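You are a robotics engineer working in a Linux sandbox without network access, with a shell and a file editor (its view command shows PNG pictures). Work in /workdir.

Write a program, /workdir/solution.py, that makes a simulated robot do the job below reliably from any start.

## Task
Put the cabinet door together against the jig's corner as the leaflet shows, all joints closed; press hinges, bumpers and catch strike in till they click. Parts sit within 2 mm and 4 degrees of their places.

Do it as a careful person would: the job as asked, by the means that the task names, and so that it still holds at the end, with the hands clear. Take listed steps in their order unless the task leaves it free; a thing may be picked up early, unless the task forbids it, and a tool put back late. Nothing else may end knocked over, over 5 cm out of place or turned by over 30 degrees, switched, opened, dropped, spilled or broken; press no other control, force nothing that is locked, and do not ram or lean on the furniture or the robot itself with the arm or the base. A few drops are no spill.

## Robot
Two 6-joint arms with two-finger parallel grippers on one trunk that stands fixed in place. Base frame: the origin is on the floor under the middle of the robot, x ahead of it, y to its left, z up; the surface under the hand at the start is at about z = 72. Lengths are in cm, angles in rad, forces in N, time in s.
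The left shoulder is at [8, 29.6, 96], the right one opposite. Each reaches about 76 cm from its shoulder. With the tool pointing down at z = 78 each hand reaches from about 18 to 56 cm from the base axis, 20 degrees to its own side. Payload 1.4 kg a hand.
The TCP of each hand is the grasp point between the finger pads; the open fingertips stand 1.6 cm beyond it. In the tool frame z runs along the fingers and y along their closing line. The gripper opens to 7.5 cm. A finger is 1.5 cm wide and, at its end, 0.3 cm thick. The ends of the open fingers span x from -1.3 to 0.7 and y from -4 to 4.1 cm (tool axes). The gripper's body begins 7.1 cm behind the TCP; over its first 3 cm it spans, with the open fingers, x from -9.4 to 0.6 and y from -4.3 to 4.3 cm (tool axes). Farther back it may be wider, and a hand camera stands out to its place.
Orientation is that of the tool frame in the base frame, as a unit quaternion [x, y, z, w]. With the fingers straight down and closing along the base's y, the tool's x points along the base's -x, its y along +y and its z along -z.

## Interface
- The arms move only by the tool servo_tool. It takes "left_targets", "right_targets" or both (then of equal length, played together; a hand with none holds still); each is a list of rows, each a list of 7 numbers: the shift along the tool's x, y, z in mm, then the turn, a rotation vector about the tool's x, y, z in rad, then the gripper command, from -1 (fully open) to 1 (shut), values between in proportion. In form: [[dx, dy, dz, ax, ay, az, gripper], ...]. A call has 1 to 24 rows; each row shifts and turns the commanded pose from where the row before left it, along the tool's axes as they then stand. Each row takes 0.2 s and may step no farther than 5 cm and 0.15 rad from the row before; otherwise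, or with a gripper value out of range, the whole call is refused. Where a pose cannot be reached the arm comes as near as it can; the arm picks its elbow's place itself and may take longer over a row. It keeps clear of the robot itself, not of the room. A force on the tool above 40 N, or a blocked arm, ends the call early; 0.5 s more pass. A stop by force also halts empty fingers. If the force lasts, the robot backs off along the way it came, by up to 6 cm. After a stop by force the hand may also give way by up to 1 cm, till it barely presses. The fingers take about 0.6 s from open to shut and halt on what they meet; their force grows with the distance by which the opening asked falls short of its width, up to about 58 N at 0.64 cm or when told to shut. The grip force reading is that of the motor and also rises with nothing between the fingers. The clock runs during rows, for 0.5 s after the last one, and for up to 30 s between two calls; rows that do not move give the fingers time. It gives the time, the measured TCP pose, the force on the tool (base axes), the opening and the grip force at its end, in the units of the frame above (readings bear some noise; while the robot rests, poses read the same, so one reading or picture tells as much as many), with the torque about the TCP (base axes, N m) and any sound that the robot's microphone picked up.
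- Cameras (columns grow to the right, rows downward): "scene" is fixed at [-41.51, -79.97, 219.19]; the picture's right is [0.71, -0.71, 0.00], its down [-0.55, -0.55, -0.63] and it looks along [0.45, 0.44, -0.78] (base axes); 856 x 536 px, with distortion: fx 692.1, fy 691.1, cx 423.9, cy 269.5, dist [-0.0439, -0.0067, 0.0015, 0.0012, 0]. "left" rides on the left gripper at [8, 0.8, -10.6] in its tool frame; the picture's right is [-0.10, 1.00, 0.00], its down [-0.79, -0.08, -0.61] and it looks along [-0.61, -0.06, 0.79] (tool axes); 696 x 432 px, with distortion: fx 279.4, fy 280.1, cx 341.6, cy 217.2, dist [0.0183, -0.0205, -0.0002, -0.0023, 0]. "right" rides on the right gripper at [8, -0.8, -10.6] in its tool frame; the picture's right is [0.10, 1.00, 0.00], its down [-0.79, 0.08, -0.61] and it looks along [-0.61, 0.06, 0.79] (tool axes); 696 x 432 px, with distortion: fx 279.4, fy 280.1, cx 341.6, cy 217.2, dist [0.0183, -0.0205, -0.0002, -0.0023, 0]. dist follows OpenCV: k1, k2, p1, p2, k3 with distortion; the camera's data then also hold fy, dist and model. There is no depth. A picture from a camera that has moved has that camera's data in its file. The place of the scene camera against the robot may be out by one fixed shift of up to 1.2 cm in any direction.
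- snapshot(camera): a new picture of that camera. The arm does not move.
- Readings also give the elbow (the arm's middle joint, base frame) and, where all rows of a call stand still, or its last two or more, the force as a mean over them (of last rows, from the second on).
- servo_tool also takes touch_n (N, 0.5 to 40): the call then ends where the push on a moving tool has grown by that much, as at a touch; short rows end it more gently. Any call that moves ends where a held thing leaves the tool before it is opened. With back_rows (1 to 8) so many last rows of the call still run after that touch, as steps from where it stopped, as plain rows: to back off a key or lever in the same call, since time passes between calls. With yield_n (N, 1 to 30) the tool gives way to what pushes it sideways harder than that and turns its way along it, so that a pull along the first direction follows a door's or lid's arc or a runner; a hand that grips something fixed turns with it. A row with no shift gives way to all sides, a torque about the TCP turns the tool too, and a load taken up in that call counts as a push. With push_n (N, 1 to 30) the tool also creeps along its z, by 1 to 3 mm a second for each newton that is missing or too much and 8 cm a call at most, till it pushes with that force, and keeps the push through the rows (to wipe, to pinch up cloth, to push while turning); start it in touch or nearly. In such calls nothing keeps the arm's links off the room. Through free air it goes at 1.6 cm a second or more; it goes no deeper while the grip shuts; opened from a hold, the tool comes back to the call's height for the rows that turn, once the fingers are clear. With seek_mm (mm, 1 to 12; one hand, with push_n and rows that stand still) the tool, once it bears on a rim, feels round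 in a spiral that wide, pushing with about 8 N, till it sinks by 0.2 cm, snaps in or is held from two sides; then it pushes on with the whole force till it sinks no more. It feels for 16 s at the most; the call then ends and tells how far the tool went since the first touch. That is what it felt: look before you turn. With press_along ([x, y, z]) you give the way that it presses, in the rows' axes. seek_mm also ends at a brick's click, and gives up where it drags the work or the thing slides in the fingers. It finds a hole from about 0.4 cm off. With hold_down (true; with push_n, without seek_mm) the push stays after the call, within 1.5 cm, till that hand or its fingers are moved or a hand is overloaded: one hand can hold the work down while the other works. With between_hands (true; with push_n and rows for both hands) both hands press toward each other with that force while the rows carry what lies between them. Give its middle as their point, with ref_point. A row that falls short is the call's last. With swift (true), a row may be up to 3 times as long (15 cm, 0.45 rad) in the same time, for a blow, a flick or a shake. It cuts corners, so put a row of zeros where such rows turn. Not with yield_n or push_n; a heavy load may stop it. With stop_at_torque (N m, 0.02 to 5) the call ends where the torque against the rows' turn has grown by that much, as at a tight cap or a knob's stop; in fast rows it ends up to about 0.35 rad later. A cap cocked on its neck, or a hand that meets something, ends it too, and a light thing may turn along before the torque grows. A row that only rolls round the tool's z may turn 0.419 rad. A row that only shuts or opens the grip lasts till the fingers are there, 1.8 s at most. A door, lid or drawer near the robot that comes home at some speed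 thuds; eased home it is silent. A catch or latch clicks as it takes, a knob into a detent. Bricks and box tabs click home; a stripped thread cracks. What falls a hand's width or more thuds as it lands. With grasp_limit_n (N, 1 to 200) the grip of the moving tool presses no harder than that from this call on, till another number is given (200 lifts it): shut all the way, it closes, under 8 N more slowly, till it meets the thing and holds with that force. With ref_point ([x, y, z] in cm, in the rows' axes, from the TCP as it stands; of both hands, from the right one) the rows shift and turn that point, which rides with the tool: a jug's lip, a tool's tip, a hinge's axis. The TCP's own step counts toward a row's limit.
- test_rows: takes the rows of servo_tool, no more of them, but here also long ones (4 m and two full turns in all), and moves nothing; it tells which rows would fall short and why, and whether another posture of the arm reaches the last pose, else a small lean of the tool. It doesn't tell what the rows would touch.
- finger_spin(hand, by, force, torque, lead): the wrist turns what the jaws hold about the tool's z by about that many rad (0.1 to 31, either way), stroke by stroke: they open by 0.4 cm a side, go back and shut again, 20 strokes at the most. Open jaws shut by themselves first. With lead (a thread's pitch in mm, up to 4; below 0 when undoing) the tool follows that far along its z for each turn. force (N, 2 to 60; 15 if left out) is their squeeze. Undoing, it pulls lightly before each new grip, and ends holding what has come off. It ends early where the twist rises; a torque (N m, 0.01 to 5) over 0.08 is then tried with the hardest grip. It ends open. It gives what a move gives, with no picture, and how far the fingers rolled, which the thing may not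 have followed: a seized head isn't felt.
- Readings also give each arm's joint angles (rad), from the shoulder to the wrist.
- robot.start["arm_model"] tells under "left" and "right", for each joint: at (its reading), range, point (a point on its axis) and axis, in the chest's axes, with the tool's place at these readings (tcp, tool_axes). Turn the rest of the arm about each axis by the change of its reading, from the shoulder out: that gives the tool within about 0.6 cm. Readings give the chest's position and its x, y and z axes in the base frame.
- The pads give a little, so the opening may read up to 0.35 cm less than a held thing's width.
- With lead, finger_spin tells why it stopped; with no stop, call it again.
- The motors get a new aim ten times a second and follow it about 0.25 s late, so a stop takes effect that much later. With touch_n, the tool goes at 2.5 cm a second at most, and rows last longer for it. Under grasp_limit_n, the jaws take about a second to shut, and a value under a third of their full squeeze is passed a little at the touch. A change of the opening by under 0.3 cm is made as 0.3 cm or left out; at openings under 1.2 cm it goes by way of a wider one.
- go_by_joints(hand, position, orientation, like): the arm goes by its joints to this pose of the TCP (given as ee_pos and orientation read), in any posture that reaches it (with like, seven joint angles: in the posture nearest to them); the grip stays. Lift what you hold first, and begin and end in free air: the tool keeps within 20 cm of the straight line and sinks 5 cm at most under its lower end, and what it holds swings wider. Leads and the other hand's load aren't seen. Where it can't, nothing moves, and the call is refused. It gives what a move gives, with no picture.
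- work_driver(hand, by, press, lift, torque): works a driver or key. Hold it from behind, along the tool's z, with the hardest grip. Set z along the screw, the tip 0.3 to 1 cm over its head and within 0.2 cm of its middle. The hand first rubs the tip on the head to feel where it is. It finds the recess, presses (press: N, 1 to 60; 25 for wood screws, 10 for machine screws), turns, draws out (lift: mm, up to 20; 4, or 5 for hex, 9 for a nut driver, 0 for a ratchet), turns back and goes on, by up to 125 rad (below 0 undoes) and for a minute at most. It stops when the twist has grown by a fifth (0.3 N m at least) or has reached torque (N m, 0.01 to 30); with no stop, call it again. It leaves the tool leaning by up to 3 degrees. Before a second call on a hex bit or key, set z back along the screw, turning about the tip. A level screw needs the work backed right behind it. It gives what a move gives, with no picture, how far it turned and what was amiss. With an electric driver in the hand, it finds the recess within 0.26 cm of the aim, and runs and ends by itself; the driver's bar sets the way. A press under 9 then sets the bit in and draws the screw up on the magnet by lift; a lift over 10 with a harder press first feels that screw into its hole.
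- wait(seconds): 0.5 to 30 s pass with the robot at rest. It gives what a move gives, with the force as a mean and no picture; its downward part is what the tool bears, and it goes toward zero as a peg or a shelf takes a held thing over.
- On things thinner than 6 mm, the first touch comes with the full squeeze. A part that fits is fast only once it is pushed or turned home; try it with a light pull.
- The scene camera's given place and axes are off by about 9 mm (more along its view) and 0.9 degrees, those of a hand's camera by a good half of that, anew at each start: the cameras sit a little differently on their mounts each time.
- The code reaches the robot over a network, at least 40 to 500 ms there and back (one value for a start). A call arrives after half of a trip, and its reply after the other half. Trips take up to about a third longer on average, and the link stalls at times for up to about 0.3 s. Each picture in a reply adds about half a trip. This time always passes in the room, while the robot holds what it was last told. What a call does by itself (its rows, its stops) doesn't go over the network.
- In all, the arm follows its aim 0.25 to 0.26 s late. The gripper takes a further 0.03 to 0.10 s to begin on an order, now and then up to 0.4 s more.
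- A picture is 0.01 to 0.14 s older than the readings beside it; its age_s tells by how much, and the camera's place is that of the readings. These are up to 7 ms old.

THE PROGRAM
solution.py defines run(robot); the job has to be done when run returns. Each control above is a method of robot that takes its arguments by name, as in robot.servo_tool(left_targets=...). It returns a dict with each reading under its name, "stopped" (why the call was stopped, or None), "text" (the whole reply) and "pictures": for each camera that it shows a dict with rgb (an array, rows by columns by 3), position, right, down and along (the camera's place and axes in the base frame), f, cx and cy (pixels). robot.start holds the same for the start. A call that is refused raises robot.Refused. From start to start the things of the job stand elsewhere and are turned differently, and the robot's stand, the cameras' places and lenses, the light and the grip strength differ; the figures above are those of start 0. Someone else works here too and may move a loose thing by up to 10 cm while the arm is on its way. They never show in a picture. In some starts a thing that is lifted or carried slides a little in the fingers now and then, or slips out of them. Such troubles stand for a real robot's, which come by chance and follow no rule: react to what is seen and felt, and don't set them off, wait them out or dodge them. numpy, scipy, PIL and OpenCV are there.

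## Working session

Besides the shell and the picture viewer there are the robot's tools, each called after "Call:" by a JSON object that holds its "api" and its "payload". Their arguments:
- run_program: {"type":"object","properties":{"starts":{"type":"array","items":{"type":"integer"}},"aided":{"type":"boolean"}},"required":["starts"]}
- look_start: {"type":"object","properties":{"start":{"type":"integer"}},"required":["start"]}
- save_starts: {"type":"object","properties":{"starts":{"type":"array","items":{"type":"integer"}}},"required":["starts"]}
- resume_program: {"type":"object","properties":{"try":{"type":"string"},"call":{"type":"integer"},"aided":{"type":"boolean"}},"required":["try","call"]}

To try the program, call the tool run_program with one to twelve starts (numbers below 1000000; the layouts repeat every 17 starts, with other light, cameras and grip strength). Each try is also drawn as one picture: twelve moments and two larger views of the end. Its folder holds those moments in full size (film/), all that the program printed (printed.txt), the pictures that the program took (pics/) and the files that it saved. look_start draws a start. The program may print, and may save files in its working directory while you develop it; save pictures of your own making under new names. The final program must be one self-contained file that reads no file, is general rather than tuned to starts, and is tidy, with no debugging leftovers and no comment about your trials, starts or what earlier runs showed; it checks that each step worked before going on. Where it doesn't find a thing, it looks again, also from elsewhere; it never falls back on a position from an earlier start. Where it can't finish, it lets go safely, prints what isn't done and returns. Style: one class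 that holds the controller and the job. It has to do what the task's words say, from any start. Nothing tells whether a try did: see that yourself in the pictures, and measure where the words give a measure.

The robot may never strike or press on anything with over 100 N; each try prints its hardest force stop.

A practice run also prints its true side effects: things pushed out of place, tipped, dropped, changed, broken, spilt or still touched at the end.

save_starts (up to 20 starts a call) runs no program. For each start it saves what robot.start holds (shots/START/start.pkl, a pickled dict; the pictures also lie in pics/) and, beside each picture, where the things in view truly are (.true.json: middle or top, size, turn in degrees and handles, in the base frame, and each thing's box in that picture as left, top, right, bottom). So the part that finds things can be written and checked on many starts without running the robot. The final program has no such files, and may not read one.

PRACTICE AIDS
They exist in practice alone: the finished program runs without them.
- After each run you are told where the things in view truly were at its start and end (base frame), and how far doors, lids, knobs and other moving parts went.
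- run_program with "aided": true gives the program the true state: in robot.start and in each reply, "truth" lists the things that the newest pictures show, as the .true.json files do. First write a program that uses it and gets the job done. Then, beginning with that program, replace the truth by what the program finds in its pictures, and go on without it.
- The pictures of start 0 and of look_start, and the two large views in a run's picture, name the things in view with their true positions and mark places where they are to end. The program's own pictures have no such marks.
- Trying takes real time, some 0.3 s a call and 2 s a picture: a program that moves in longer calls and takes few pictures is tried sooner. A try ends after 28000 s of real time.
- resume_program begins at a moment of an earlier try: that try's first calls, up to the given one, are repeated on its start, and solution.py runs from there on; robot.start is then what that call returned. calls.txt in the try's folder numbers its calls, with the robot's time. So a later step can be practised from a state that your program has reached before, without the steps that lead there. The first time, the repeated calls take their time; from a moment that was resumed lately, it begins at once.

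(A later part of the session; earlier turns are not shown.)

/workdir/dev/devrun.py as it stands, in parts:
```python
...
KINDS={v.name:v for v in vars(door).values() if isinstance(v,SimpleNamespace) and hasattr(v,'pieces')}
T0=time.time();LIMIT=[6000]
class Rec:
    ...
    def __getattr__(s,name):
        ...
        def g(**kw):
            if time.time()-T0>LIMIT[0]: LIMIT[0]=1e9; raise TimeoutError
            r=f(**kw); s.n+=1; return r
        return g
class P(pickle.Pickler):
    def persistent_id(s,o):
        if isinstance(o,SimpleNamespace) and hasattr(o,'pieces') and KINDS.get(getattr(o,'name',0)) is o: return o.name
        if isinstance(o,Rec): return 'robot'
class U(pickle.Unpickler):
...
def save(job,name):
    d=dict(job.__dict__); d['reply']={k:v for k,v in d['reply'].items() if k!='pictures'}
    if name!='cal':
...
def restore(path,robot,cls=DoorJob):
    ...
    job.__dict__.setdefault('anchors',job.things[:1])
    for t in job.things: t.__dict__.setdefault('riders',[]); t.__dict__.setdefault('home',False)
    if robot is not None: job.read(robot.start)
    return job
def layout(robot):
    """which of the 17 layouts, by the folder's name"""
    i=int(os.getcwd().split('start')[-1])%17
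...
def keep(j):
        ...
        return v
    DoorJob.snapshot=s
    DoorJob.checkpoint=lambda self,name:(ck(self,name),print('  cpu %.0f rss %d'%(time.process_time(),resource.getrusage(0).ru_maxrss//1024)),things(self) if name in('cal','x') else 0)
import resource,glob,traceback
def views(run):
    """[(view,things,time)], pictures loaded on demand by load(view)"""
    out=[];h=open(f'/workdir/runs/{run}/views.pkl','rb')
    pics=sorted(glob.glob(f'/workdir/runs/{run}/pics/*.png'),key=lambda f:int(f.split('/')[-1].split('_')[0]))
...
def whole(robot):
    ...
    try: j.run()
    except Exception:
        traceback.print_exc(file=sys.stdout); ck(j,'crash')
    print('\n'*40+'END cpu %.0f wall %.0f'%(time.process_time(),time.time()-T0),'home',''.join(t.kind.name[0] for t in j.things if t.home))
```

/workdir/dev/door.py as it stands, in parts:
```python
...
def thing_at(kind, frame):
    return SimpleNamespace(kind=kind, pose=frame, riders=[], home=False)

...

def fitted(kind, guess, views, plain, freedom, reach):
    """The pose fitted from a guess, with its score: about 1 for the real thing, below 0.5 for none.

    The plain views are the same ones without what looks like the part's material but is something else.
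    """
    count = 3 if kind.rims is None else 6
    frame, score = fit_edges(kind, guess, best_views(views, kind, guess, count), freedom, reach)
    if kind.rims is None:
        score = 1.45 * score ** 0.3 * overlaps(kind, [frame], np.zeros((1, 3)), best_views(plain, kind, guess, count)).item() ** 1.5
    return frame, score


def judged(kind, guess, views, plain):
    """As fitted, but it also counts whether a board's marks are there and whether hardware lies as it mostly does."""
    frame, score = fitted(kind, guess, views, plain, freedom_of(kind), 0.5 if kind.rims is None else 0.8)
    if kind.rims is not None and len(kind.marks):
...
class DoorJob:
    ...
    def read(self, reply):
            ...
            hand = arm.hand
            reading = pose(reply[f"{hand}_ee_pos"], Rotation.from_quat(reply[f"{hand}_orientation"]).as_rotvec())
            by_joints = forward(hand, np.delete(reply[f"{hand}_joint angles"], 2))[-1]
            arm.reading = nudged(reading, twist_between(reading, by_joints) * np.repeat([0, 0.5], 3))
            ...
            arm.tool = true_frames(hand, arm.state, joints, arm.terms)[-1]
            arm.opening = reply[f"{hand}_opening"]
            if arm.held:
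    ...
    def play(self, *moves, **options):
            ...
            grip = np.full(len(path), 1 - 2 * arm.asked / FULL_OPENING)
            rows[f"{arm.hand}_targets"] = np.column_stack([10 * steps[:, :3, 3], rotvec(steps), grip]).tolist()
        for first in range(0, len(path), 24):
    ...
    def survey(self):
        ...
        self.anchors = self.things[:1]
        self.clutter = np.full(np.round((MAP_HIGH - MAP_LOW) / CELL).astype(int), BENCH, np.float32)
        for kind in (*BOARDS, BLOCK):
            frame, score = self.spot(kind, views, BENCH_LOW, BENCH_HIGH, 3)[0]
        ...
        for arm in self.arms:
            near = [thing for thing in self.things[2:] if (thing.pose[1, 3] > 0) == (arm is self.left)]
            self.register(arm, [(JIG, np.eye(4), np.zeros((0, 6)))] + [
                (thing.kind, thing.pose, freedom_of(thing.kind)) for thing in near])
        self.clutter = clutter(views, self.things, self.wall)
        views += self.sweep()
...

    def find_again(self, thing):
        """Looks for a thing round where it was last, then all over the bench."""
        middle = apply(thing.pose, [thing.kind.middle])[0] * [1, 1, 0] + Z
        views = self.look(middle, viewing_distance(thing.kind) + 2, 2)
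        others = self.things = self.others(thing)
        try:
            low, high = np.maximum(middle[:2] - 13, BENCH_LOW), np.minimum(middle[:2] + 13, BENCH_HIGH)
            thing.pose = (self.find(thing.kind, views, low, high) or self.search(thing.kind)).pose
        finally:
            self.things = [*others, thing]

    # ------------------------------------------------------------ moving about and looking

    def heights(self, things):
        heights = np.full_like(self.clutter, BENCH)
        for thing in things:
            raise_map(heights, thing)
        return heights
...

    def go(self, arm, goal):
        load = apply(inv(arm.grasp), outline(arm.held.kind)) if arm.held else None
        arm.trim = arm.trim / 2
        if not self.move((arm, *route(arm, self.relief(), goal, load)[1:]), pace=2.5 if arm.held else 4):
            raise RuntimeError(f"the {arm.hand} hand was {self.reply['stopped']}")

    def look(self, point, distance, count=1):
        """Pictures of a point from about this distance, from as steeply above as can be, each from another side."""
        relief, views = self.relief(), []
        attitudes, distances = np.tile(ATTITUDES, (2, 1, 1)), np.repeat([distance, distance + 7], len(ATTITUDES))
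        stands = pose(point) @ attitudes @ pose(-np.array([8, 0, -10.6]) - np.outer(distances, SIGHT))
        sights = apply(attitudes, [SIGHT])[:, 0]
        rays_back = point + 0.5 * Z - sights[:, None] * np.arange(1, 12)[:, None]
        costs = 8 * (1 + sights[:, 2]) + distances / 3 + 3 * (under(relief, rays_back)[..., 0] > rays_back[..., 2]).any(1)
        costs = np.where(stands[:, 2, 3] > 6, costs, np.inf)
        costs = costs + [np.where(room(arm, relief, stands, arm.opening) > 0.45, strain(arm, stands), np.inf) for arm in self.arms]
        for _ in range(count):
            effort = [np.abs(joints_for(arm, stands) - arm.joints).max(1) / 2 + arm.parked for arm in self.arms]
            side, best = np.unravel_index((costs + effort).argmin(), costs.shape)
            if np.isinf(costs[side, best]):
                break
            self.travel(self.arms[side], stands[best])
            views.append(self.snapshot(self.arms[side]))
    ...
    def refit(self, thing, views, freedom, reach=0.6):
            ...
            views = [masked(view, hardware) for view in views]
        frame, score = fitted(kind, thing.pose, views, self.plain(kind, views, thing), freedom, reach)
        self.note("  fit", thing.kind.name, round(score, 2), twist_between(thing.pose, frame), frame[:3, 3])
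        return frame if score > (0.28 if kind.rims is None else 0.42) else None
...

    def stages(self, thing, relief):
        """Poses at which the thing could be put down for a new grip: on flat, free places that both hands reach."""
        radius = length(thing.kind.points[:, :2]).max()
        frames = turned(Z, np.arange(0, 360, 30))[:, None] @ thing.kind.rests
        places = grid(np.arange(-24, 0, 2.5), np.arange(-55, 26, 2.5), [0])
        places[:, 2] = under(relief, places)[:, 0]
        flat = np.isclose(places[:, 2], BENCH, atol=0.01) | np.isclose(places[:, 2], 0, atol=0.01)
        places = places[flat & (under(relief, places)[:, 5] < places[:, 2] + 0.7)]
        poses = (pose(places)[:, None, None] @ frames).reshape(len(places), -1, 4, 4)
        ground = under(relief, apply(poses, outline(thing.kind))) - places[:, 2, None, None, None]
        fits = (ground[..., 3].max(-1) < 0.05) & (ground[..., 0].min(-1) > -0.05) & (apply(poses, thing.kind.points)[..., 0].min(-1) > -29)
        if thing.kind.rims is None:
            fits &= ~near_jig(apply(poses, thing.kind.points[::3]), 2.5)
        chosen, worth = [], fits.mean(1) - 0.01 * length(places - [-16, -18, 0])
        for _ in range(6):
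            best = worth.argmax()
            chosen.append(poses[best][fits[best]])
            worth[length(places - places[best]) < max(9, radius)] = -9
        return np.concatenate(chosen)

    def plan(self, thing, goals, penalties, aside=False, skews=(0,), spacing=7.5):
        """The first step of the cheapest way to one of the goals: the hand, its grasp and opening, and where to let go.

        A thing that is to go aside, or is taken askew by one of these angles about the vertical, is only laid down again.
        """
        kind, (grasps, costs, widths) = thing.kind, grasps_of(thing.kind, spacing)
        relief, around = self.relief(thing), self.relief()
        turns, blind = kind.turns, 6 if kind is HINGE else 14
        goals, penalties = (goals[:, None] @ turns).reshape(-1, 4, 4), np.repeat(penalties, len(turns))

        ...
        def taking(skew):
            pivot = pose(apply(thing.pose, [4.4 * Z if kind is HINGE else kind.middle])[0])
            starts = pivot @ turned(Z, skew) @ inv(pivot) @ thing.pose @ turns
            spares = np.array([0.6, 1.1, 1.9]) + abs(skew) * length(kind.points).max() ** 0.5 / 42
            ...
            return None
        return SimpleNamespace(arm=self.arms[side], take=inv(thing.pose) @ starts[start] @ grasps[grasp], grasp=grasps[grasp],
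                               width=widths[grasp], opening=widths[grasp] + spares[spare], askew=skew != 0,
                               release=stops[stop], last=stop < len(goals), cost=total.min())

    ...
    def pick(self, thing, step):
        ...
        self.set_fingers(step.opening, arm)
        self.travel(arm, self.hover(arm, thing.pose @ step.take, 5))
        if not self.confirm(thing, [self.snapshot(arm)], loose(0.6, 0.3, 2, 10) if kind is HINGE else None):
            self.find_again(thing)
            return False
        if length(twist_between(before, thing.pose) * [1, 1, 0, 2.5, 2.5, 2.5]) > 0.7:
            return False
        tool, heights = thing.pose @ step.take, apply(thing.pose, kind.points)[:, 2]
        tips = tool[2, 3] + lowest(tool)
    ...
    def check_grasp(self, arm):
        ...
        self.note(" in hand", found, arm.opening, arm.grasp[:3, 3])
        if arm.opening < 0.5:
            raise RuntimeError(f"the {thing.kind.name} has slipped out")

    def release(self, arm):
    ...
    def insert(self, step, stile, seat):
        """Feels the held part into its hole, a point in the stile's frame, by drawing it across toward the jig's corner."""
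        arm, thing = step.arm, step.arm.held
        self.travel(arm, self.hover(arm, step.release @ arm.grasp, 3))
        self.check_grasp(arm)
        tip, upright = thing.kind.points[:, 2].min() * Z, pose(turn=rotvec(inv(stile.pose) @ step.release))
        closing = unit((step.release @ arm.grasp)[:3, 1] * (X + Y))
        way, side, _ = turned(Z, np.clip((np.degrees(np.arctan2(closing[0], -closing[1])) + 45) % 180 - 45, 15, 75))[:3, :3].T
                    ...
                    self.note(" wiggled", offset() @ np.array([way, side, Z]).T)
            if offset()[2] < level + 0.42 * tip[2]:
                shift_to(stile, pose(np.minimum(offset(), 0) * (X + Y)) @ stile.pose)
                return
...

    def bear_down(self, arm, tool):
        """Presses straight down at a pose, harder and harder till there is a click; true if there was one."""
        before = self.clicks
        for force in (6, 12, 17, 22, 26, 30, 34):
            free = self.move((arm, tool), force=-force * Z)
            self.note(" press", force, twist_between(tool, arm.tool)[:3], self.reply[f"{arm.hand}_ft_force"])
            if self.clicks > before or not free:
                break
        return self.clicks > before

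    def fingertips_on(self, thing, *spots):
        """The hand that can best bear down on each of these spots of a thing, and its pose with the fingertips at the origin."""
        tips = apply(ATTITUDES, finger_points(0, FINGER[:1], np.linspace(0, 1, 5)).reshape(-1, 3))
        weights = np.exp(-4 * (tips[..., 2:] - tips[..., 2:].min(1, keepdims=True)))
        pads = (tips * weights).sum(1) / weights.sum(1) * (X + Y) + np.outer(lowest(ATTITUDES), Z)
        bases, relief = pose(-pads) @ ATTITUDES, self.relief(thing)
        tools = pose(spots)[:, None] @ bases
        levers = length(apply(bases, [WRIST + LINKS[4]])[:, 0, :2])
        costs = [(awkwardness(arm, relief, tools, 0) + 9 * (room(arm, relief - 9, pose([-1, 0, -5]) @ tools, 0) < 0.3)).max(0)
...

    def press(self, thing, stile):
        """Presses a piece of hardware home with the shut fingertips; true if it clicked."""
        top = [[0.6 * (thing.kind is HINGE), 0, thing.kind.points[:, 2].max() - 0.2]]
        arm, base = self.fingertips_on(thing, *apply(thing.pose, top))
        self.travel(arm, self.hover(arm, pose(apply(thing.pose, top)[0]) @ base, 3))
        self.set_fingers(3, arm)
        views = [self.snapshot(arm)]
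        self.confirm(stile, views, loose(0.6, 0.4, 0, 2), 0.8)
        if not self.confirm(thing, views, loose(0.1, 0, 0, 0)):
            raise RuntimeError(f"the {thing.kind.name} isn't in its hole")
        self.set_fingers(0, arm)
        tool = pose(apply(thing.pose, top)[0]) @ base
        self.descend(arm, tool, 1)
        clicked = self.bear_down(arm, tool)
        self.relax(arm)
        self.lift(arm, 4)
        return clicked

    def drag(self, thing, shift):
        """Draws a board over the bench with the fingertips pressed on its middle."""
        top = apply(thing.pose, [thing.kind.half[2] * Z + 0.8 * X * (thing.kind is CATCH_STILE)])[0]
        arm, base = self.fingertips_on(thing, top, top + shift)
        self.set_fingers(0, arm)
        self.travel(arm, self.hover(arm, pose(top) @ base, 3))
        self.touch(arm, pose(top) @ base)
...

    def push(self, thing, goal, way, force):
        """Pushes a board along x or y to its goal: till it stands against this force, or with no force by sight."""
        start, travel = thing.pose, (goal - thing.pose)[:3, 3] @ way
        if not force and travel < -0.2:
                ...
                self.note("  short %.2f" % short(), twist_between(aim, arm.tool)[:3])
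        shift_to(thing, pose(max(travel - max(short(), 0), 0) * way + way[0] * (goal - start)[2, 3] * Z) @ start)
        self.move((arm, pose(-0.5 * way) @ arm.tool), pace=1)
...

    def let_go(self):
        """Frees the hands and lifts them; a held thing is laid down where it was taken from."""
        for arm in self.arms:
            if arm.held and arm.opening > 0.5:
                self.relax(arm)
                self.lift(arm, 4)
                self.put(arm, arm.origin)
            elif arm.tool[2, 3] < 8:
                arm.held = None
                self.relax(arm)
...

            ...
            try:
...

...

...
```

```bash
cd /workdir/dev && cp -r src src_bak7 && cat > e4.py <<'E'
from ed import *
C,H,F,P,PA='50_class.py','60_handle.py','30_find.py','40_plan.py','15_parts.py'
sub(C,"        self.note_text(reply)\n","")
sub(C,"        self.robot, self.clicks = robot, 0\n","        self.robot, self.clicks = robot, 0\n        self.troubles = RuntimeError, ValueError, cv2.error, robot.Refused\n")
fn(C,'calibrate','''
    def calibrate_cameras(self):
        """Finds how each camera sits on its hand, by the fingers' outline against the wall."""
        least = dict.fromkeys(HANDS, np.inf)
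        for height, pitch in ((104, 68), (110, 80), (101, 58)):
            self.move((self.left, aimed(40, 40, height, 0, pitch)), (self.right, aimed(40, -25, height, 0, pitch)))
            views = []
            for opening in (FULL_OPENING, 4):
                self.set_fingers(opening, *self.arms)
                views.append([self.snapshot(arm) for arm in self.arms])
            for arm, own in zip(self.arms, zip(*views)):
                twist, misfit = mount_from_fingers(arm.hand, own)
                self.note("fingers", arm.hand, round(misfit, 2))
                if misfit < least[arm.hand]:
                    least[arm.hand], arm.state[18:24], arm.mount = misfit, twist, nudged(drawn_mount(arm.hand), twist)
            if max(least.values()) < 1:
                break

    def calibrate_arms(self):
        """Finds each arm's errors and the jig, whose frame is the world from here on."""
        self.set_fingers(0, *self.arms)
        for shift in ([0, 0, 0], [1, -4, 3], [-2, 4, 5]):
            views = []
            for stand in pose(shift) @ aimed(*SURVEY[:, :3].T, *SURVEY[:, 3:].T):
                self.move((self.left, stand), (self.right, pose(-50 * Y) @ stand))
                views.append([self.snapshot(arm) for arm in self.arms])
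            with contextlib.suppress(ValueError):
                if all(self.locate_jig(arm, list(own)) for arm, own in zip(self.arms, zip(*views))):
                    for arm in self.arms:
                        self.register(arm)
                    return
        raise RuntimeError("the jig isn't seen")

    def locate_jig(self, arm, views):
        """Works out an arm's errors from its views of the bench; true if they then show the jig."""
        arm.views = views
        arm.prior, arm.information = calibration(views, arm.state[18:24], 73)
        for view, camera in zip(views, modelled_cameras(views, arm.prior)[0]):
            view.pose = camera
        side = 25 * HANDS[arm.hand]
        arm.bench = bench_tone(views, plane([25, side - 30], [62, side + 30], 0.7, 72))
        for view in views:
            view.tones = toned(view.rgb, arm.bench)
        jig, share = find_jig(views)
        self.note("jig", arm.hand, round(share, 2), jig[:3, 3])
        arm.prior[24:30] = np.r_[inv(jig)[:3, 3], rotvec(inv(jig))]
        arm.information[24:30, 24:30] = np.diag(np.repeat([1, 0.015], 3) ** -2)
        return share > 0.5
''')
fn(C,'register','''
    def register(self, arm, boards=()):
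        """Improves an arm's calibration by the edges of the jig and of these boards in its first views."""
        things = [(JIG, np.eye(4), np.zeros((0, 6)))] + [(thing.kind, thing.pose, freedom_of(thing.kind)) for thing in boards]
        state = registration(arm.views, arm.prior, arm.information, things)
        arm.state, arm.mount = state[:30], nudged(drawn_mount(arm.hand), state[18:24])
        self.read(self.reply)
''')
sub(C,"aimed(*SURVEY[:, :3].T, *SURVEY[:, 3:].T)","np.array([aimed(*row) for row in SURVEY])")
sub(H,'''            near = [thing for thing in self.things[2:] if (thing.pose[1, 3] > 0) == (arm is self.left)]
            self.register(arm, [(JIG, np.eye(4), np.zeros((0, 6)))] + [
                (thing.kind, thing.pose, freedom_of(thing.kind)) for thing in near])
''','''            self.register(arm, [thing for thing in self.things[2:] if (thing.pose[1, 3] > 0) == (arm is self.left)])
''')
sub('00_head.py',"import itertools\n","import contextlib\nimport itertools\n")

fn(F,'fitted','''
def fitted(kind, guess, views, plain, freedom, reach):
    """The pose fitted from a guess, its score (about 1 for the real thing, below 0.5 for none) and the share of its edges seen.

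    The plain views are the same ones without what looks like the part's material but is something else.
    """
    count = 3 if kind.rims is None else 6
    frame, share = fit_edges(kind, guess, best_views(views, kind, guess, count), freedom, reach)
    if kind.rims is not None:
        return frame, share, share
    cover = overlaps(kind, [frame], np.zeros((1, 3)), best_views(plain, kind, guess, count)).item()
    return frame, 1.45 * share ** 0.3 * cover ** 1.5, share
''')
sub(F,"    frame, score = fitted(kind, guess, views, plain, freedom_of(kind)","    frame, score, _ = fitted(kind, guess, views, plain, freedom_of(kind)")
sub(H,'''        frame, score = fitted(kind, thing.pose, views, self.plain(kind, views, thing), freedom, reach)
        self.note("  fit", thing.kind.name, round(score, 2),''','''        plain = self.plain(kind, views, thing)
        frame, score, share = fitted(kind, thing.pose, views, plain, freedom, reach)
        if max(project(view, apply(frame, kind.points))[1].mean() for view in plain) < 0.4:
            score = max(score, share - 0.17)
        self.note("  fit", thing.kind.name, round(score, 2), round(share, 2),''')
fn(H,'find_again','''
    def find_again(self, thing):
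        """Looks for a thing where it was last, then round there, then all over the bench."""
        kind, middle = thing.kind, apply(thing.pose, [thing.kind.middle])[0] * [1, 1, 0] + Z
        views = self.look(middle, viewing_distance(kind) + 2, 2)
        frame, score = judged(kind, thing.pose, views, self.plain(kind, views, thing))
        self.note("again", kind.name, round(score, 2), frame[:3, 3])
        if kind.rims is None and score > 0.64:
            thing.pose = frame
            return
        others = self.things = self.others(thing)
        try:
            low, high = np.maximum(middle[:2] - 13, BENCH_LOW), np.minimum(middle[:2] + 13, BENCH_HIGH)
            thing.pose = (self.find(kind, views, low, high) or self.search(kind)).pose
        finally:
            self.things = [*others, thing]
''')
fn(H,'go','''
    def go(self, arm, goal):
        load = apply(inv(arm.grasp), outline(arm.held.kind)) if arm.held else None
        for _ in range(3):
            arm.trim = arm.trim / 2
            free = self.move((arm, *route(arm, self.relief(), goal, load)[1:]), pace=2.5 if arm.held else 4)
            self.check_hold(arm)
            if self.reply["stopped"]:
                raise RuntimeError(f"the {arm.hand} hand was {self.reply['stopped']}")
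            if length(arm.tool[:3, 3] - goal[:3, 3]) > 1.5:
                self.rest(arm)
            if length(arm.tool[:3, 3] - goal[:3, 3]) <= 1.5:
                return
            self.note("OFF", twist_between(goal, arm.tool), free)
            if free:
                self.anchor(arm)
        raise RuntimeError(f"the {arm.hand} hand doesn't get where it is sent")

    def check_hold(self, arm):
        if arm.held and arm.opening < 0.5:
            raise RuntimeError(f"the {arm.held.kind.name} has slipped out")
''')
sub(H,'''        if arm.opening < 0.5:
            raise RuntimeError(f"the {thing.kind.name} has slipped out")
''','''        self.check_hold(arm)
''')
fn(H,'gauge','''
    def gauge(self, thing, arm=None):
        """Measures where a board lies in the jig, from where this hand is or else from above."""
        def shown(views, reach):
            for view in views:
                view.pose = self.correction(view, thing.pose[:3, 3]) @ view.pose
            return self.confirm(thing, views, reach=reach)

        if not (arm and shown([self.snapshot(arm)], 0.6) or shown(self.look(thing.pose[:3, 3], 24, 2), 1.2)):
            raise RuntimeError(f"the {thing.kind.name} isn't where it was")
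''')
fn(H,'stages','''
    def stages(self, thing, relief):
        """Poses at which the thing could be put down for a new grip: on flat, free places before the robot.

        Hardware stays off the jig, but it may wait on the finished door: a bumper on the planks, the rest on the rails.
        """
        kind, places = thing.kind, grid(np.arange(-24, 0, 2.5), np.arange(-55.4, 26, 2.3), [0])
        places[:, 2] = under(relief, places)[:, 0]
        x, _, z = places[under(relief, places)[:, 5] < places[:, 2] + 0.7].T
        places = np.column_stack([x, _, z])
        on_door = self.all(CATCH_STILE)[0].home & (np.abs(x + 11.5) < 3) & (np.abs(z - (1.22 if kind is BUMPER else 1.9)) < 0.05)
        on_floor, chosen = np.isclose(z, BENCH, atol=0.01) | np.isclose(z, 0, atol=0.01), []
        for index, rest in enumerate(kind.rests[:1 if kind is BUMPER else None]):
            poses = pose(places)[:, None] @ turned(Z, np.arange(0, 360, 30)) @ rest
            points, feet = apply(poses, outline(kind)), apply(rest, outline(kind))[:, 2] < 0.3
            ground = under(relief, points) - z[:, None, None, None]
            fits = on_floor[:, None] & (points[..., 0].min(-1) > -29) & (kind.rims is not None or ~near_jig(points, 2.5))
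            fits |= on_door[:, None] & (index == 0)
            fits &= (ground[..., 3].max(-1) < 0.05) & (ground[..., feet, 0].min(-1) > -0.05)
            worth = np.where(fits.any(1), fits.mean(1), -9) - 0.02 * length(places - apply(base_of(self.left), [[37, 0, 72]]))
            for _ in range(5):
                best = worth.argmax()
                chosen.append(poses[best][fits[best]])
                worth[length(places - places[best]) < max(9, length(kind.points[:, :2]).max())] = -99
        return np.concatenate(chosen)
''')
sub(H,'''        x, _, z = places[under(relief, places)[:, 5] < places[:, 2] + 0.7].T
        places = np.column_stack([x, _, z])
''','''        places = places[under(relief, places)[:, 5] < places[:, 2] + 0.7]
        x, _, z = places.T
''')
add(P,'''

def levelled(thing):
    """The pose that a thing is taken by, and how much lower the fingers then go.

    A plank that leans is taken more nearly level than it lies, with the lower finger just on the bench.
    """
    tilt = np.arcsin(thing.pose[2, 0])
    if thing.kind is not PLANK or abs(tilt) < 0.1:
        return thing.pose, 0
    frame = thing.pose @ pose(turn=(tilt - np.clip(tilt, -0.15, 0.15)) * Y)
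    rise = max(apply(thing.pose, PLANK.points)[:, 2].min(), BENCH) + 0.35 - apply(frame, PLANK.points)[:, 2].min()
    return pose(rise * Z) @ frame, 0.2
''')
sub(H,"        turns, blind = kind.turns, 6 if kind is HINGE else 14\n","        turns, blind, (lie, sink) = kind.turns, 6 if kind is HINGE else 14, levelled(thing)\n")
sub(H,"@ inv(pivot) @ thing.pose @ turns","@ inv(pivot) @ lie @ turns")
sub(H,'''        return SimpleNamespace(arm=self.arms[side], take=inv(thing.pose) @ starts[start] @ grasps[grasp], grasp=grasps[grasp],
                               width=widths[grasp], opening=widths[grasp] + spares[spare], askew=skew != 0,
                               release=stops[stop], last=stop < len(goals), cost=total.min())''',
'''        return SimpleNamespace(arm=self.arms[side], take=inv(thing.pose) @ pose(-sink * Z) @ starts[start] @ grasps[grasp],
                               grasp=grasps[grasp], width=widths[grasp], opening=widths[grasp] + spares[spare],
                               askew=skew != 0, release=stops[stop], last=stop < len(goals), cost=total.min())''')
sub(H,'''        self.travel(arm, self.hover(arm, thing.pose @ step.take, 5))
        if not self.confirm(thing, [self.snapshot(arm)], loose(0.6, 0.3, 2, 10) if kind is HINGE else None):
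            self.find_again(thing)
            return False
        if length(twist_between(before, thing.pose) * [1, 1, 0, 2.5, 2.5, 2.5]) > 0.7:
            return False
''','''        for looked in (False, True):
            tool = thing.pose @ step.take
            self.travel(arm, self.hover(arm, tool, max(5 + 2.5 * min(tool[2, 0], 0), top_of(thing) + 1 - tool[2, 3] - lowest(tool))))
            seen = self.confirm(thing, [self.snapshot(arm)], loose(0.6, 0.1, 2, 10) if kind is HINGE else None)
            if not seen and not looked:
                self.find_again(thing)
            if length(twist_between(before, thing.pose) * [1, 1, 0, 2.5, 2.5, 2.5]) > 0.7:
                return False
            if seen:
                break
''')
sub(H,'''        arm, thing = step.arm, step.arm.held
        self.travel(arm, self.hover(arm, step.release @ arm.grasp, 3))
        self.check_grasp(arm)
        tip, upright = thing.kind.points[:, 2].min() * Z, pose(turn=rotvec(inv(stile.pose) @ step.release))
''','''        arm, thing, before = step.arm, step.arm.held, self.clicks
        tip, upright = thing.kind.points[:, 2].min() * Z, pose(turn=rotvec(inv(stile.pose) @ step.release))
        above = self.hover(arm, step.release @ arm.grasp, 3)
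        if stile.kind is CATCH_STILE:
            self.travel(arm, above)
            self.gauge(stile, arm)
        self.travel(arm, above)
        self.check_grasp(arm)
''')
sub(H,"            if offset()[2] < level + 0.42 * tip[2]:\n                shift_to","            self.check_hold(arm)\n            if offset()[2] < level + 0.42 * tip[2] or self.clicks > before:\n                shift_to")
fn(H,'bear_down','''
    def bear_down(self, arm, tool):
        """Presses straight down at a pose, harder and harder till there is a click.

        An arm that is long held far off its command counts as blocked, so the hardest push is a short one.
        A held part would slide in the fingers under that, so only bare fingertips give it.
        """
        before = self.clicks
        give = np.abs(bearing(arm, forward(arm.hand, joints_for(arm, tool)), Z) / STIFFNESS).max()
        for force in np.linspace(6, min(0.16 / give, 22), 4):
            free = self.move((arm, tool), force=-force * Z)
            self.note(" press", round(force), twist_between(tool, arm.tool)[:3], self.reply[f"{arm.hand}_ft_force"])
            if self.clicks > before or not free:
                return
        if not arm.held:
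            self.play((arm, reachable_steps(arm.command, self.commands(arm, np.array([tool, tool]), -48 * Z)[[-1] * 8])))
            self.note(" jab", twist_between(tool, arm.tool)[:3], self.reply[f"{arm.hand}_ft_force"])
''')
fn(H,'fingertips_on','''
    def fingertips_on(self, thing, spots, attitudes=ATTITUDES, opening=0):
        """The hand that can best bear down on each of these spots of a thing, and its pose with the fingertips at the origin."""
        tips = apply(attitudes, finger_points(0, FINGER[:1], np.linspace(0, 1, 5)).reshape(-1, 3))
        weights = np.exp(-4 * (tips[..., 2:] - tips[..., 2:].min(1, keepdims=True)))
        pads = (tips * weights).sum(1) / weights.sum(1) * (X + Y) + np.outer(lowest(attitudes), Z)
        bases, relief = pose(-pads) @ attitudes, self.relief(thing)
        tools = pose(spots)[:, None] @ bases
        levers = length(apply(bases, [WRIST + LINKS[4]])[:, 0, :2])
        costs = [(awkwardness(arm, relief, tools, opening) + 9 * (room(arm, relief - 9, pose([-1, 0, -5]) @ tools, 0) < 0.3)).max(0)
                 + levers + 10 * attitudes[:, 2, 1] ** 2 + 3 * arm.parked + np.abs(joints_for(arm, tools[0]) - arm.joints).max(1)
                 for arm in self.arms]
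        side, best = np.unravel_index(np.argmin(costs), np.shape(costs))
        self.note(" fingertips", side, attitudes[best][:3, 2].round(2), np.min(costs).round(1))
        if np.isinf(np.min(costs)):
            raise RuntimeError(f"no hand can bear down on the {thing.kind.name}")
        return self.arms[side], bases[best]
''')
fn(H,'press','''
    def press(self, thing, stile):
        """Presses a piece of hardware home with the fingertips: on its head, or on a hinge's plate either side of its arm."""
        if thing.kind is HINGE:
            top, attitudes, opening = [-0.6, 0, 0.4], aimed(0, 0, 0, *grid([0, 180], np.arange(-45, 61, 5)).T), 3.6
        else:
            top, attitudes, opening = (thing.kind.points[:, 2].max() + 0.2) * Z, ATTITUDES, 0
        spot = apply(thing.pose, [top])
        arm, base = self.fingertips_on(thing, spot, attitudes, opening)
        tool = pose(spot[0]) @ base
        self.set_fingers(3.6, arm)
        self.travel(arm, self.hover(arm, tool, 3))
        view = self.snapshot(arm)
        seen = self.refit(stile, [view], loose(0.6, 0.4, 0, 2), 0.8)
        if seen is not None:
            view.pose, tool = stile.pose @ inv(seen) @ view.pose, seen @ inv(stile.pose) @ tool
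        if self.refit(thing, [view], loose(0.1, 0, 0, 0)) is None:
            raise RuntimeError(f"the {thing.kind.name} isn't in its hole")
        self.set_fingers(opening, arm)
        self.descend(arm, pose(-0.2 * Z) @ tool, 0.9)
        self.bear_down(arm, pose(-0.3 * Z) @ tool)
        self.relax(arm)
        self.lift(arm, min(top_of(thing) - spot[0, 2] + 4, 8))
''')
sub(H,"self.fingertips_on(thing, top, top + shift)","self.fingertips_on(thing, [top, top + shift])")
fn(H,'let_go','''
    def let_go(self):
        """Frees the hands and lifts them; a held thing is laid down where it was taken from."""
        for arm in self.arms:
            if arm.held and arm.opening > 0.5 and not arm.held.home:
                self.relax(arm)
                self.lift(arm, 4)
                self.put(arm, arm.origin)
            elif arm.held:
                self.release(arm)
            elif arm.tool[2, 3] < 8:
                self.relax(arm)
                self.lift(arm, 4)
''')
fn(H,'attempt','''
    def attempt(self, step, thing, *details):
        """Does a step with a thing. If it fails, the hands let go, the thing is looked for, and the step begins anew."""
        for count in range(4):
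            try:
                if count:
                    self.let_go()
                    if thing.home:
                        return
                    self.find_again(thing)
                return step(thing, *details)
            except self.troubles as error:
                self.note("FAILED", repr(error))
                if count == 3:
                    raise
''')
fn(H,'fit_board','''
    def seated(self, thing):
        """Whether a board is in its place; if it doesn't seem so, it is measured again from above."""
        def within():
            self.note("SEATED", thing.kind.name, twist_between(thing.goal, thing.pose) * np.repeat([1, 57], 3))
            play = 0.5 if thing.kind is PLANK else 0.3
            return (np.abs(twist_between(thing.goal, thing.pose)) < [play, play, 0.3, 0.1, 0.1, 0.04]).all()

        if not within():
            self.gauge(thing)
        return within()

    def fit_board(self, thing, offsets, pushes):
        """Lays a board into the jig and pushes it home."""
        goal = thing.goal
        off = min(length(twist_between(goal, frame) * np.repeat([1, 15], 3)) for frame in thing.pose @ thing.kind.turns)
        if off > length(offsets[0]) + 0.5:
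            step = self.fetch(thing, pose(offsets) @ goal, np.arange(len(offsets)))
            self.put(step.arm, step.release)
            self.gauge(thing, step.arm)
        thing.pose = min(thing.pose @ thing.kind.turns, key=lambda frame: length(rotvec(frame @ inv(goal))))
        for _ in range(2):
            for way, force in pushes:
                self.push(thing, way, force)
            if self.seated(thing):
                thing.pose, thing.home = goal, True
                return
        raise RuntimeError(f"the {thing.kind.name} doesn't go home")
''')
sub(H,'''    def push(self, thing, goal, way, force):''','''    def push(self, thing, way, force):''')
sub(H,"start, travel = thing.pose, (goal - thing.pose)[:3, 3] @ way","start, travel = thing.pose, (thing.goal - thing.pose)[:3, 3] @ way")
sub(H,"way[0] * (goal - start)[2, 3] * Z","way[0] * (thing.goal - start)[2, 3] * Z")
sub(H,"            self.attempt(self.fit_board, thing, goal, offsets, pushes)","            thing.goal = goal\n            self.attempt(self.fit_board, thing, offsets, pushes)")
sub(PA,"riders=[], home=False)","riders=[], goal=None, home=False)")
fn(H,'mount','''
    def mount(self, thing, stile, seat):
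        """Puts a piece of hardware into its hole and presses it home."""
        before = self.clicks
        try:
            step = self.fetch(thing, pose([[0, 0, 0 if thing.kind is HINGE else 0.4]]) @ stile.pose @ pose(seat), np.zeros(1))
            self.insert(step, stile, seat)
            if thing.kind is HINGE and self.clicks == before:
                self.bear_down(step.arm, pose(-0.2 * Z) @ step.arm.tool)
            self.release(step.arm)
            thing.pose = stile.pose @ pose(seat)
            for _ in range(2):
                if self.clicks == before:
                    self.press(thing, stile)
        finally:
            thing.home = self.clicks > before
        if not thing.home:
            raise RuntimeError(f"the {thing.kind.name} doesn't click in")
''')
fn(H,'fit_hardware','''
    def fit_hardware(self):
        for kind, stile, seat in SEATS[sum(len(thing.riders) for thing in self.things):]:
            stile = self.all(stile)[0]
            thing = self.choose(kind, stile.pose @ pose([seat]))
            self.attempt(self.mount, thing, stile, np.array(seat))
            thing.pose = stile.pose @ pose(seat)
            stile.riders.append(thing)
            self.checkpoint(f"h{sum(len(thing.riders) for thing in self.things)}")
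''')
fn(H,'close_up','''
    def close_up(self):
        """Pushes the frame together again, as fitting the hardware may have drawn it apart, and measures it."""
        hinge_stile, catch_stile = self.all(HINGE_STILE) + self.all(CATCH_STILE)
        for _ in range(3):
            try:
                self.gauge(catch_stile)
                for stile, way in ((hinge_stile, Y), (catch_stile, Y), (catch_stile, X)):
                    self.push(stile, way, 5)
                rail = min(self.all(RAIL), key=lambda rail: rail.pose[1, 3])
                self.gauge(rail)
                if rail.pose[1, 3] < rail.goal[1, 3] - 0.25:
                    self.push(rail, Y, 0)
                if all(map(self.seated, (hinge_stile, rail, catch_stile))):
                    return
            except self.troubles as error:
                self.note("FAILED", repr(error))
                self.let_go()
        raise RuntimeError("the frame's joints don't stay closed")
''')
fn(H,'run','''
    def run(self):
        try:
            self.calibrate_cameras()
            self.calibrate_arms()
            self.survey()
            self.checkpoint("cal")
            self.clear_jig()
            self.checkpoint("clear")
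            self.build()
            self.fit_hardware()
            self.close_up()
            print("The door is together, and its hardware has clicked in.")
        except self.troubles as error:
            missing = [kind.name for kind in (*BOARDS, *HARDWARE)]
            for thing in self.things:
                if thing.home:
                    missing.remove(thing.kind.name)
            print(f"Not done: {error}. Still to be fitted: {', '.join(missing) or 'nothing'}.")
            self.checkpoint("x")
            self.leave()
        self.checkpoint("end")
        for arm in self.arms:
            with contextlib.suppress(*self.troubles):
                self.park(arm)
''')
sub(H,'''    def run(self):''','''    def leave(self):
        """Frees the hands after a failure. What cannot be laid back is lowered onto whatever is under it."""
        with contextlib.suppress(*self.troubles):
            self.let_go()
        for arm in self.arms:
            with contextlib.suppress(*self.troubles):
                if arm.held:
                    points = apply(arm.held.pose, outline(arm.held.kind))
                    self.touch(arm, pose((under(self.relief(), points)[:, 0] - points[:, 2]).max() * Z) @ arm.tool)
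                    self.release(arm)

    def run(self):''')
sub(C,"        self.things, self.anchors, self.clutter, self.wall = [], [], None, None\n","        self.things, self.anchors, self.wall = [], [], None\n        self.clutter = np.full(np.round((MAP_HIGH - MAP_LOW) / CELL).astype(int), BENCH, np.float32)\n")
sub(H,"        self.clutter = np.full(np.round((MAP_HIGH - MAP_LOW) / CELL).astype(int), BENCH, np.float32)\n","")
E
python3 e4.py && sh build.sh && python3 - <<'E'
import re
s=open('/workdir/dev/devrun.py').read()
s=s.replace("LIMIT=[6000]","LIMIT=[8500]\nclass Late(BaseException): pass")
s=s.replace("raise TimeoutError","raise Late")
s=s.replace("            r=f(**kw); s.n+=1; return r\n","""            r=f(**kw); s.n+=1
            odd=[l for l in r.get('text','').partition('chest axes')[2].split('\\n')[1:] if l and not l.startswith('stops so far')]
            if odd: print('  [%s] TEXT'%r.get('time'),' | '.join(odd)[:300])
            return r
""")
s=s.replace("    except Exception:\n","    except (Exception,Late):\n")
s=s.replace("t.__dict__.setdefault('home',False)\n","""t.__dict__.setdefault('home',False)
    for t in job.things:
        if 'goal' not in t.__dict__: t.goal=min((g for k,g,_,_ in DOOR if k is t.kind),key=lambda g:length((g-t.pose)[:3,3]),default=None) if t.home else None
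    job.troubles=(RuntimeError,ValueError,cv2.error)+((robot.Refused,) if robot is not None else ())
""")
s=s.replace("d=dict(job.__dict__); ","d=dict(job.__dict__); d.pop('troubles'); ")
s=s.replace("    DoorJob.snapshot=s\n","""    DoorJob.snapshot=s
    def note(self,*w):
        print(f"[{self.reply['time']:.0f}]",*w)
        if w[0]=='FAILED' and 'RuntimeError' not in w[1]: traceback.print_exc(file=sys.stdout)
    DoorJob.note=note
""")
s=s.replace("things(self) if name in('cal','x') else 0)","things(self) if name in('cal','x') else 0,traceback.print_exc(file=sys.stdout) if name=='x' else 0)")
open('/workdir/dev/devrun.py','w').write(s)
E
python3 -c "
import sys; sys.path.insert(0,'/workdir/dev')
import devrun"; python3 -m pyflakes door.py 2>&1 | head
```

```text
python3.13: No module named pyflakes
```

```bash
cd /workdir/dev && cat > e5.py <<'E'
from ed import *
sub('40_plan.py','''    tilt = np.arcsin(thing.pose[2, 0])
    if thing.kind is not PLANK or abs(tilt) < 0.1:
        return thing.pose, 0
''','''    if thing.kind is not PLANK or abs(thing.pose[2, 0]) < 0.1:
        return thing.pose, 0
    tilt = np.arcsin(thing.pose[2, 0])
''')
E
python3 e5.py; sh build.sh
cat > p6.py <<'E'
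# whole job on a kinematic fake robot: plans and routes
from p2 import *
import door as D
class Fake:
    class Refused(Exception): pass
    def __init__(s,j):
        s.j=j;s.t=0;s.n=0;s.p={a.hand:a.reading for a in j.arms};s.o={a.hand:a.opening for a in j.arms};s.w={};s.heard=''
    def rep(s):
        r=dict(stopped=None,time=s.t,text=s.heard);s.heard='';s.n+=1;s.t+=.3
        for h,p in s.p.items():
            r[h+'_ee_pos']=p[:3,3];r[h+'_orientation']=Rotation.from_matrix(p[:3,:3]).as_quat();r[h+'_joint angles']=np.insert(inverse(h,p),2,0);r[h+'_opening']=s.o[h];r[h+'_ft_force']=0
        return r
    def servo_tool(s,**kw):
        for h in HANDS:
            rows=kw.get(h+'_targets')
            if rows is None: continue
            for r in np.array(rows):
                assert length(r[:3])<=50 and length(r[3:6])<=.15
                s.p[h]=s.p[h]@pose(r[:3]/10,r[3:6])
                if slack(inverse(h,s.p[h]))<0: print('   !!UNREACH',h,inverse(h,s.p[h]))
            s.o[h]=(1-r[6])/2*7.5
            if s.o[h]<.01: s.o[h]=s.w.get(h,0)
            else: s.w.pop(h,0) if not s.picking else 0
            n=len(rows)
        s.t+=.5+.2*n
        return s.rep()
    picking=False
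    def wait(s,seconds): s.t+=seconds; return s.rep()
    def go_by_joints(s,**k): return s.rep()
QUIET=('  fit',' closed',' in hand',' put',' at',' touched',' swept',' wiggled',' press',' pushed','  short','SEATED',' ground',' dragged',' jab',' push')
DoorJob.note=lambda s,*w:0 if w[0].startswith(QUIET) else print('  [%.0f]'%s.robot.t,*w)
DoorJob.snapshot=lambda s,a:(s.robot.wait(1.5),SimpleNamespace(pose=np.eye(4)))[1]
DoorJob.refit=lambda s,t,*a,**k:t.pose
DoorJob.correction=lambda s,*a:np.eye(4)
DoorJob.find_again=lambda s,t:s.look(t.pose[:3,3],24,2)
def wrap(name,f):
    o=getattr(DoorJob,name); setattr(DoorJob,name,lambda s,*a,**k:f(o,s,*a,**k))
def pick(o,s,t,step):
    s.robot.w[step.arm.hand]=step.width-.1; s.robot.picking=True
    try: return o(s,t,step)
    finally: s.robot.picking=False
wrap('pick',pick)
def touch(o,s,arm,tool): s.descend(arm,tool,1); return 0
wrap('touch',touch)
def push(o,s,t,way,force):
    p=t.pose;o(s,t,way,force); d=(t.goal-p)[:3,3]; shift_to(t,pose(d*way+way[0]*d*Z)@p)
wrap('push',push)
def drag(o,s,t,sh): p=t.pose;print('   DRAG',sh);o(s,t,sh);t.pose=pose(sh)@p
wrap('drag',drag)
def insert(o,s,step,stile,seat):
    p=stile.pose;s.travel(step.arm,s.hover(step.arm,step.release@step.arm.grasp,3));s.descend(step.arm,step.release@step.arm.grasp,1)
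wrap('insert',insert)
def bear(o,s,arm,tool):
    give=np.abs(bearing(arm,forward(arm.hand,joints_for(arm,tool)),Z)/STIFFNESS).max(); print('     static %.0f N'%(.16/give),'q3 %.2f'%arm.joints[2])
    s.clicks+=not arm.held
wrap('bear_down',bear)
oroute=D.route
def route(arm,relief,goal,load):
    t0=time.time();way=oroute(arm,relief,goal,load); dt=time.time()-t0
    path=np.concatenate([between(arm,*p,np.linspace(0,1,25)) for p in zip(way,way[1:])])
    r=room(arm,relief,path,arm.opening,load,0); away=length(twist_between(np.array([arm.tool,goal])[:,None],path)*np.repeat([1,12],3)).min(0)
    bad=np.minimum(.45,.2*away-.3)-r
    if bad.max()>0 or dt>2: print('     ROUTE',arm.hand,'short %.2f at %d/%d away %.1f room %.2f'%(bad.max(),bad.argmax(),len(path),away[bad.argmax()],r[bad.argmax()]),arm.tool[:3,3],goal[:3,3],'dt %.1f'%dt,'held' if arm.held else '')
    return way
D.route=route
REAL={int(f.split('start')[1].split('/')[0])%17:f for f in sorted(glob.glob('/workdir/runs/0[34][0-9]_start*/ck_cal.pkl')) if f.split('/')[3]>='037'}
for i in map(int,sys.argv[1:]):
    if i in REAL: j=restore(REAL[i],None)
    else:
        j=synth(i,False); j.clutter[(j.clutter<4)]=BENCH; j.anchors=j.things[:1]
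        if len(j.all(PLANK))<3: j.things.append(thing_at(PLANK,pose([-15,15,-.3])))
        for t in j.things: t.home=False
    print('layout',i,CORN[i],'real' if i in REAL else '',flush=True); t0=time.time()
    j.robot=Fake(j);j.troubles=(RuntimeError,)
    for a in j.arms: a.command=a.reading;a.trim*=0;a.held=None;a.asked=a.opening
    j.read(j.robot.rep())
    try:
        j.clear_jig(); j.build(); j.fit_hardware(); j.close_up()
        for a in j.arms: j.park(a)
    except RuntimeError as e: print('FAIL',e)
    print('cpu %.0f'%(time.time()-t0),'calls',j.robot.n,'t %.0f'%j.robot.t,flush=True)
E
(timeout 560 python3 p6.py 0 1 > o1.txt 2>&1 &  timeout 560 python3 p6.py 3 16 > o2.txt 2>&1; wait); cut -c1-190 o1.txt | grep -v "plan \(plank\|rail\)"
```

```text
layout 0 (46.4, 23.8) real
  [0] plan hinge stile l 2.9 = 1.1+0.7+1.1+0.0 GOAL [ -7.5 -14.6   1.6] 1.0 z [ 0.  0. -1.] [-0. -0. -1.] cam -0.0 -0.0 w 5.5 1.9 
     ROUTE right short 0.30 at 44/75 away 10.5 room 0.15 [ -0.717 -46.329   6.412] [-20.775 -73.737  20.159] dt 2.1 
  [35] FAILED RuntimeError("the fingers don't get round the hinge stile")
  [50] plan hinge stile l 2.9 = 1.1+0.7+1.1+0.0 GOAL [ -7.5 -14.6   1.6] 1.0 z [ 0.  0. -1.] [-0. -0. -1.] cam -0.0 -0.0 w 5.5 1.9 
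  [82] FAILED RuntimeError("the fingers don't get round the hinge stile")
  [97] plan hinge stile l 2.9 = 1.1+0.7+1.1+0.0 GOAL [ -7.5 -14.6   1.6] 1.0 z [ 0.  0. -1.] [-0. -0. -1.] cam -0.0 -0.0 w 5.5 1.9 
  [128] FAILED RuntimeError("the fingers don't get round the hinge stile")
  [143] plan hinge stile l 2.9 = 1.1+0.7+1.1+0.0 GOAL [ -7.5 -14.6   1.6] 1.0 z [ 0.  0. -1.] [-0. -0. -1.] cam -0.0 -0.0 w 5.5 1.9 
  [175] FAILED RuntimeError("the fingers don't get round the hinge stile")
FAIL the fingers don't get round the hinge stile
cpu 11 calls 92 t 175
layout 1 (56.4, 18.8) real
  [0] plan bumper l 36.9 = 3.9+1.7+1.1+30.2 stage [-21.5  11.3   0.1] 0.0 z [-0.03 -0.13 -0.99] [-0.11  0.07 -0.99] cam 0.1 0.1 w 1.4 1.9 
  [61] FAILED RuntimeError("the fingers don't get round the bumper")
  [75] plan bumper l 36.9 = 3.9+1.7+1.1+30.2 stage [-21.5  11.3   0.1] 0.0 z [-0.03 -0.13 -0.99] [-0.11  0.07 -0.99] cam 0.1 0.1 w 1.4 1.9 
  [128] FAILED RuntimeError("the fingers don't get round the bumper")
  [141] plan bumper l 36.9 = 3.9+1.7+1.1+30.2 stage [-21.5  11.3   0.1] 0.0 z [-0.03 -0.13 -0.99] [-0.11  0.07 -0.99] cam 0.1 0.1 w 1.4 1.9 
  [195] FAILED RuntimeError("the fingers don't get round the bumper")
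  [208] plan bumper l 36.9 = 3.9+1.7+1.1+30.2 stage [-21.5  11.3   0.1] 0.0 z [-0.03 -0.13 -0.99] [-0.11  0.07 -0.99] cam 0.1 0.1 w 1.4 1.9 
  [262] FAILED RuntimeError("the fingers don't get round the bumper")
FAIL the fingers don't get round the bumper
cpu 23 calls 156 t 262
```

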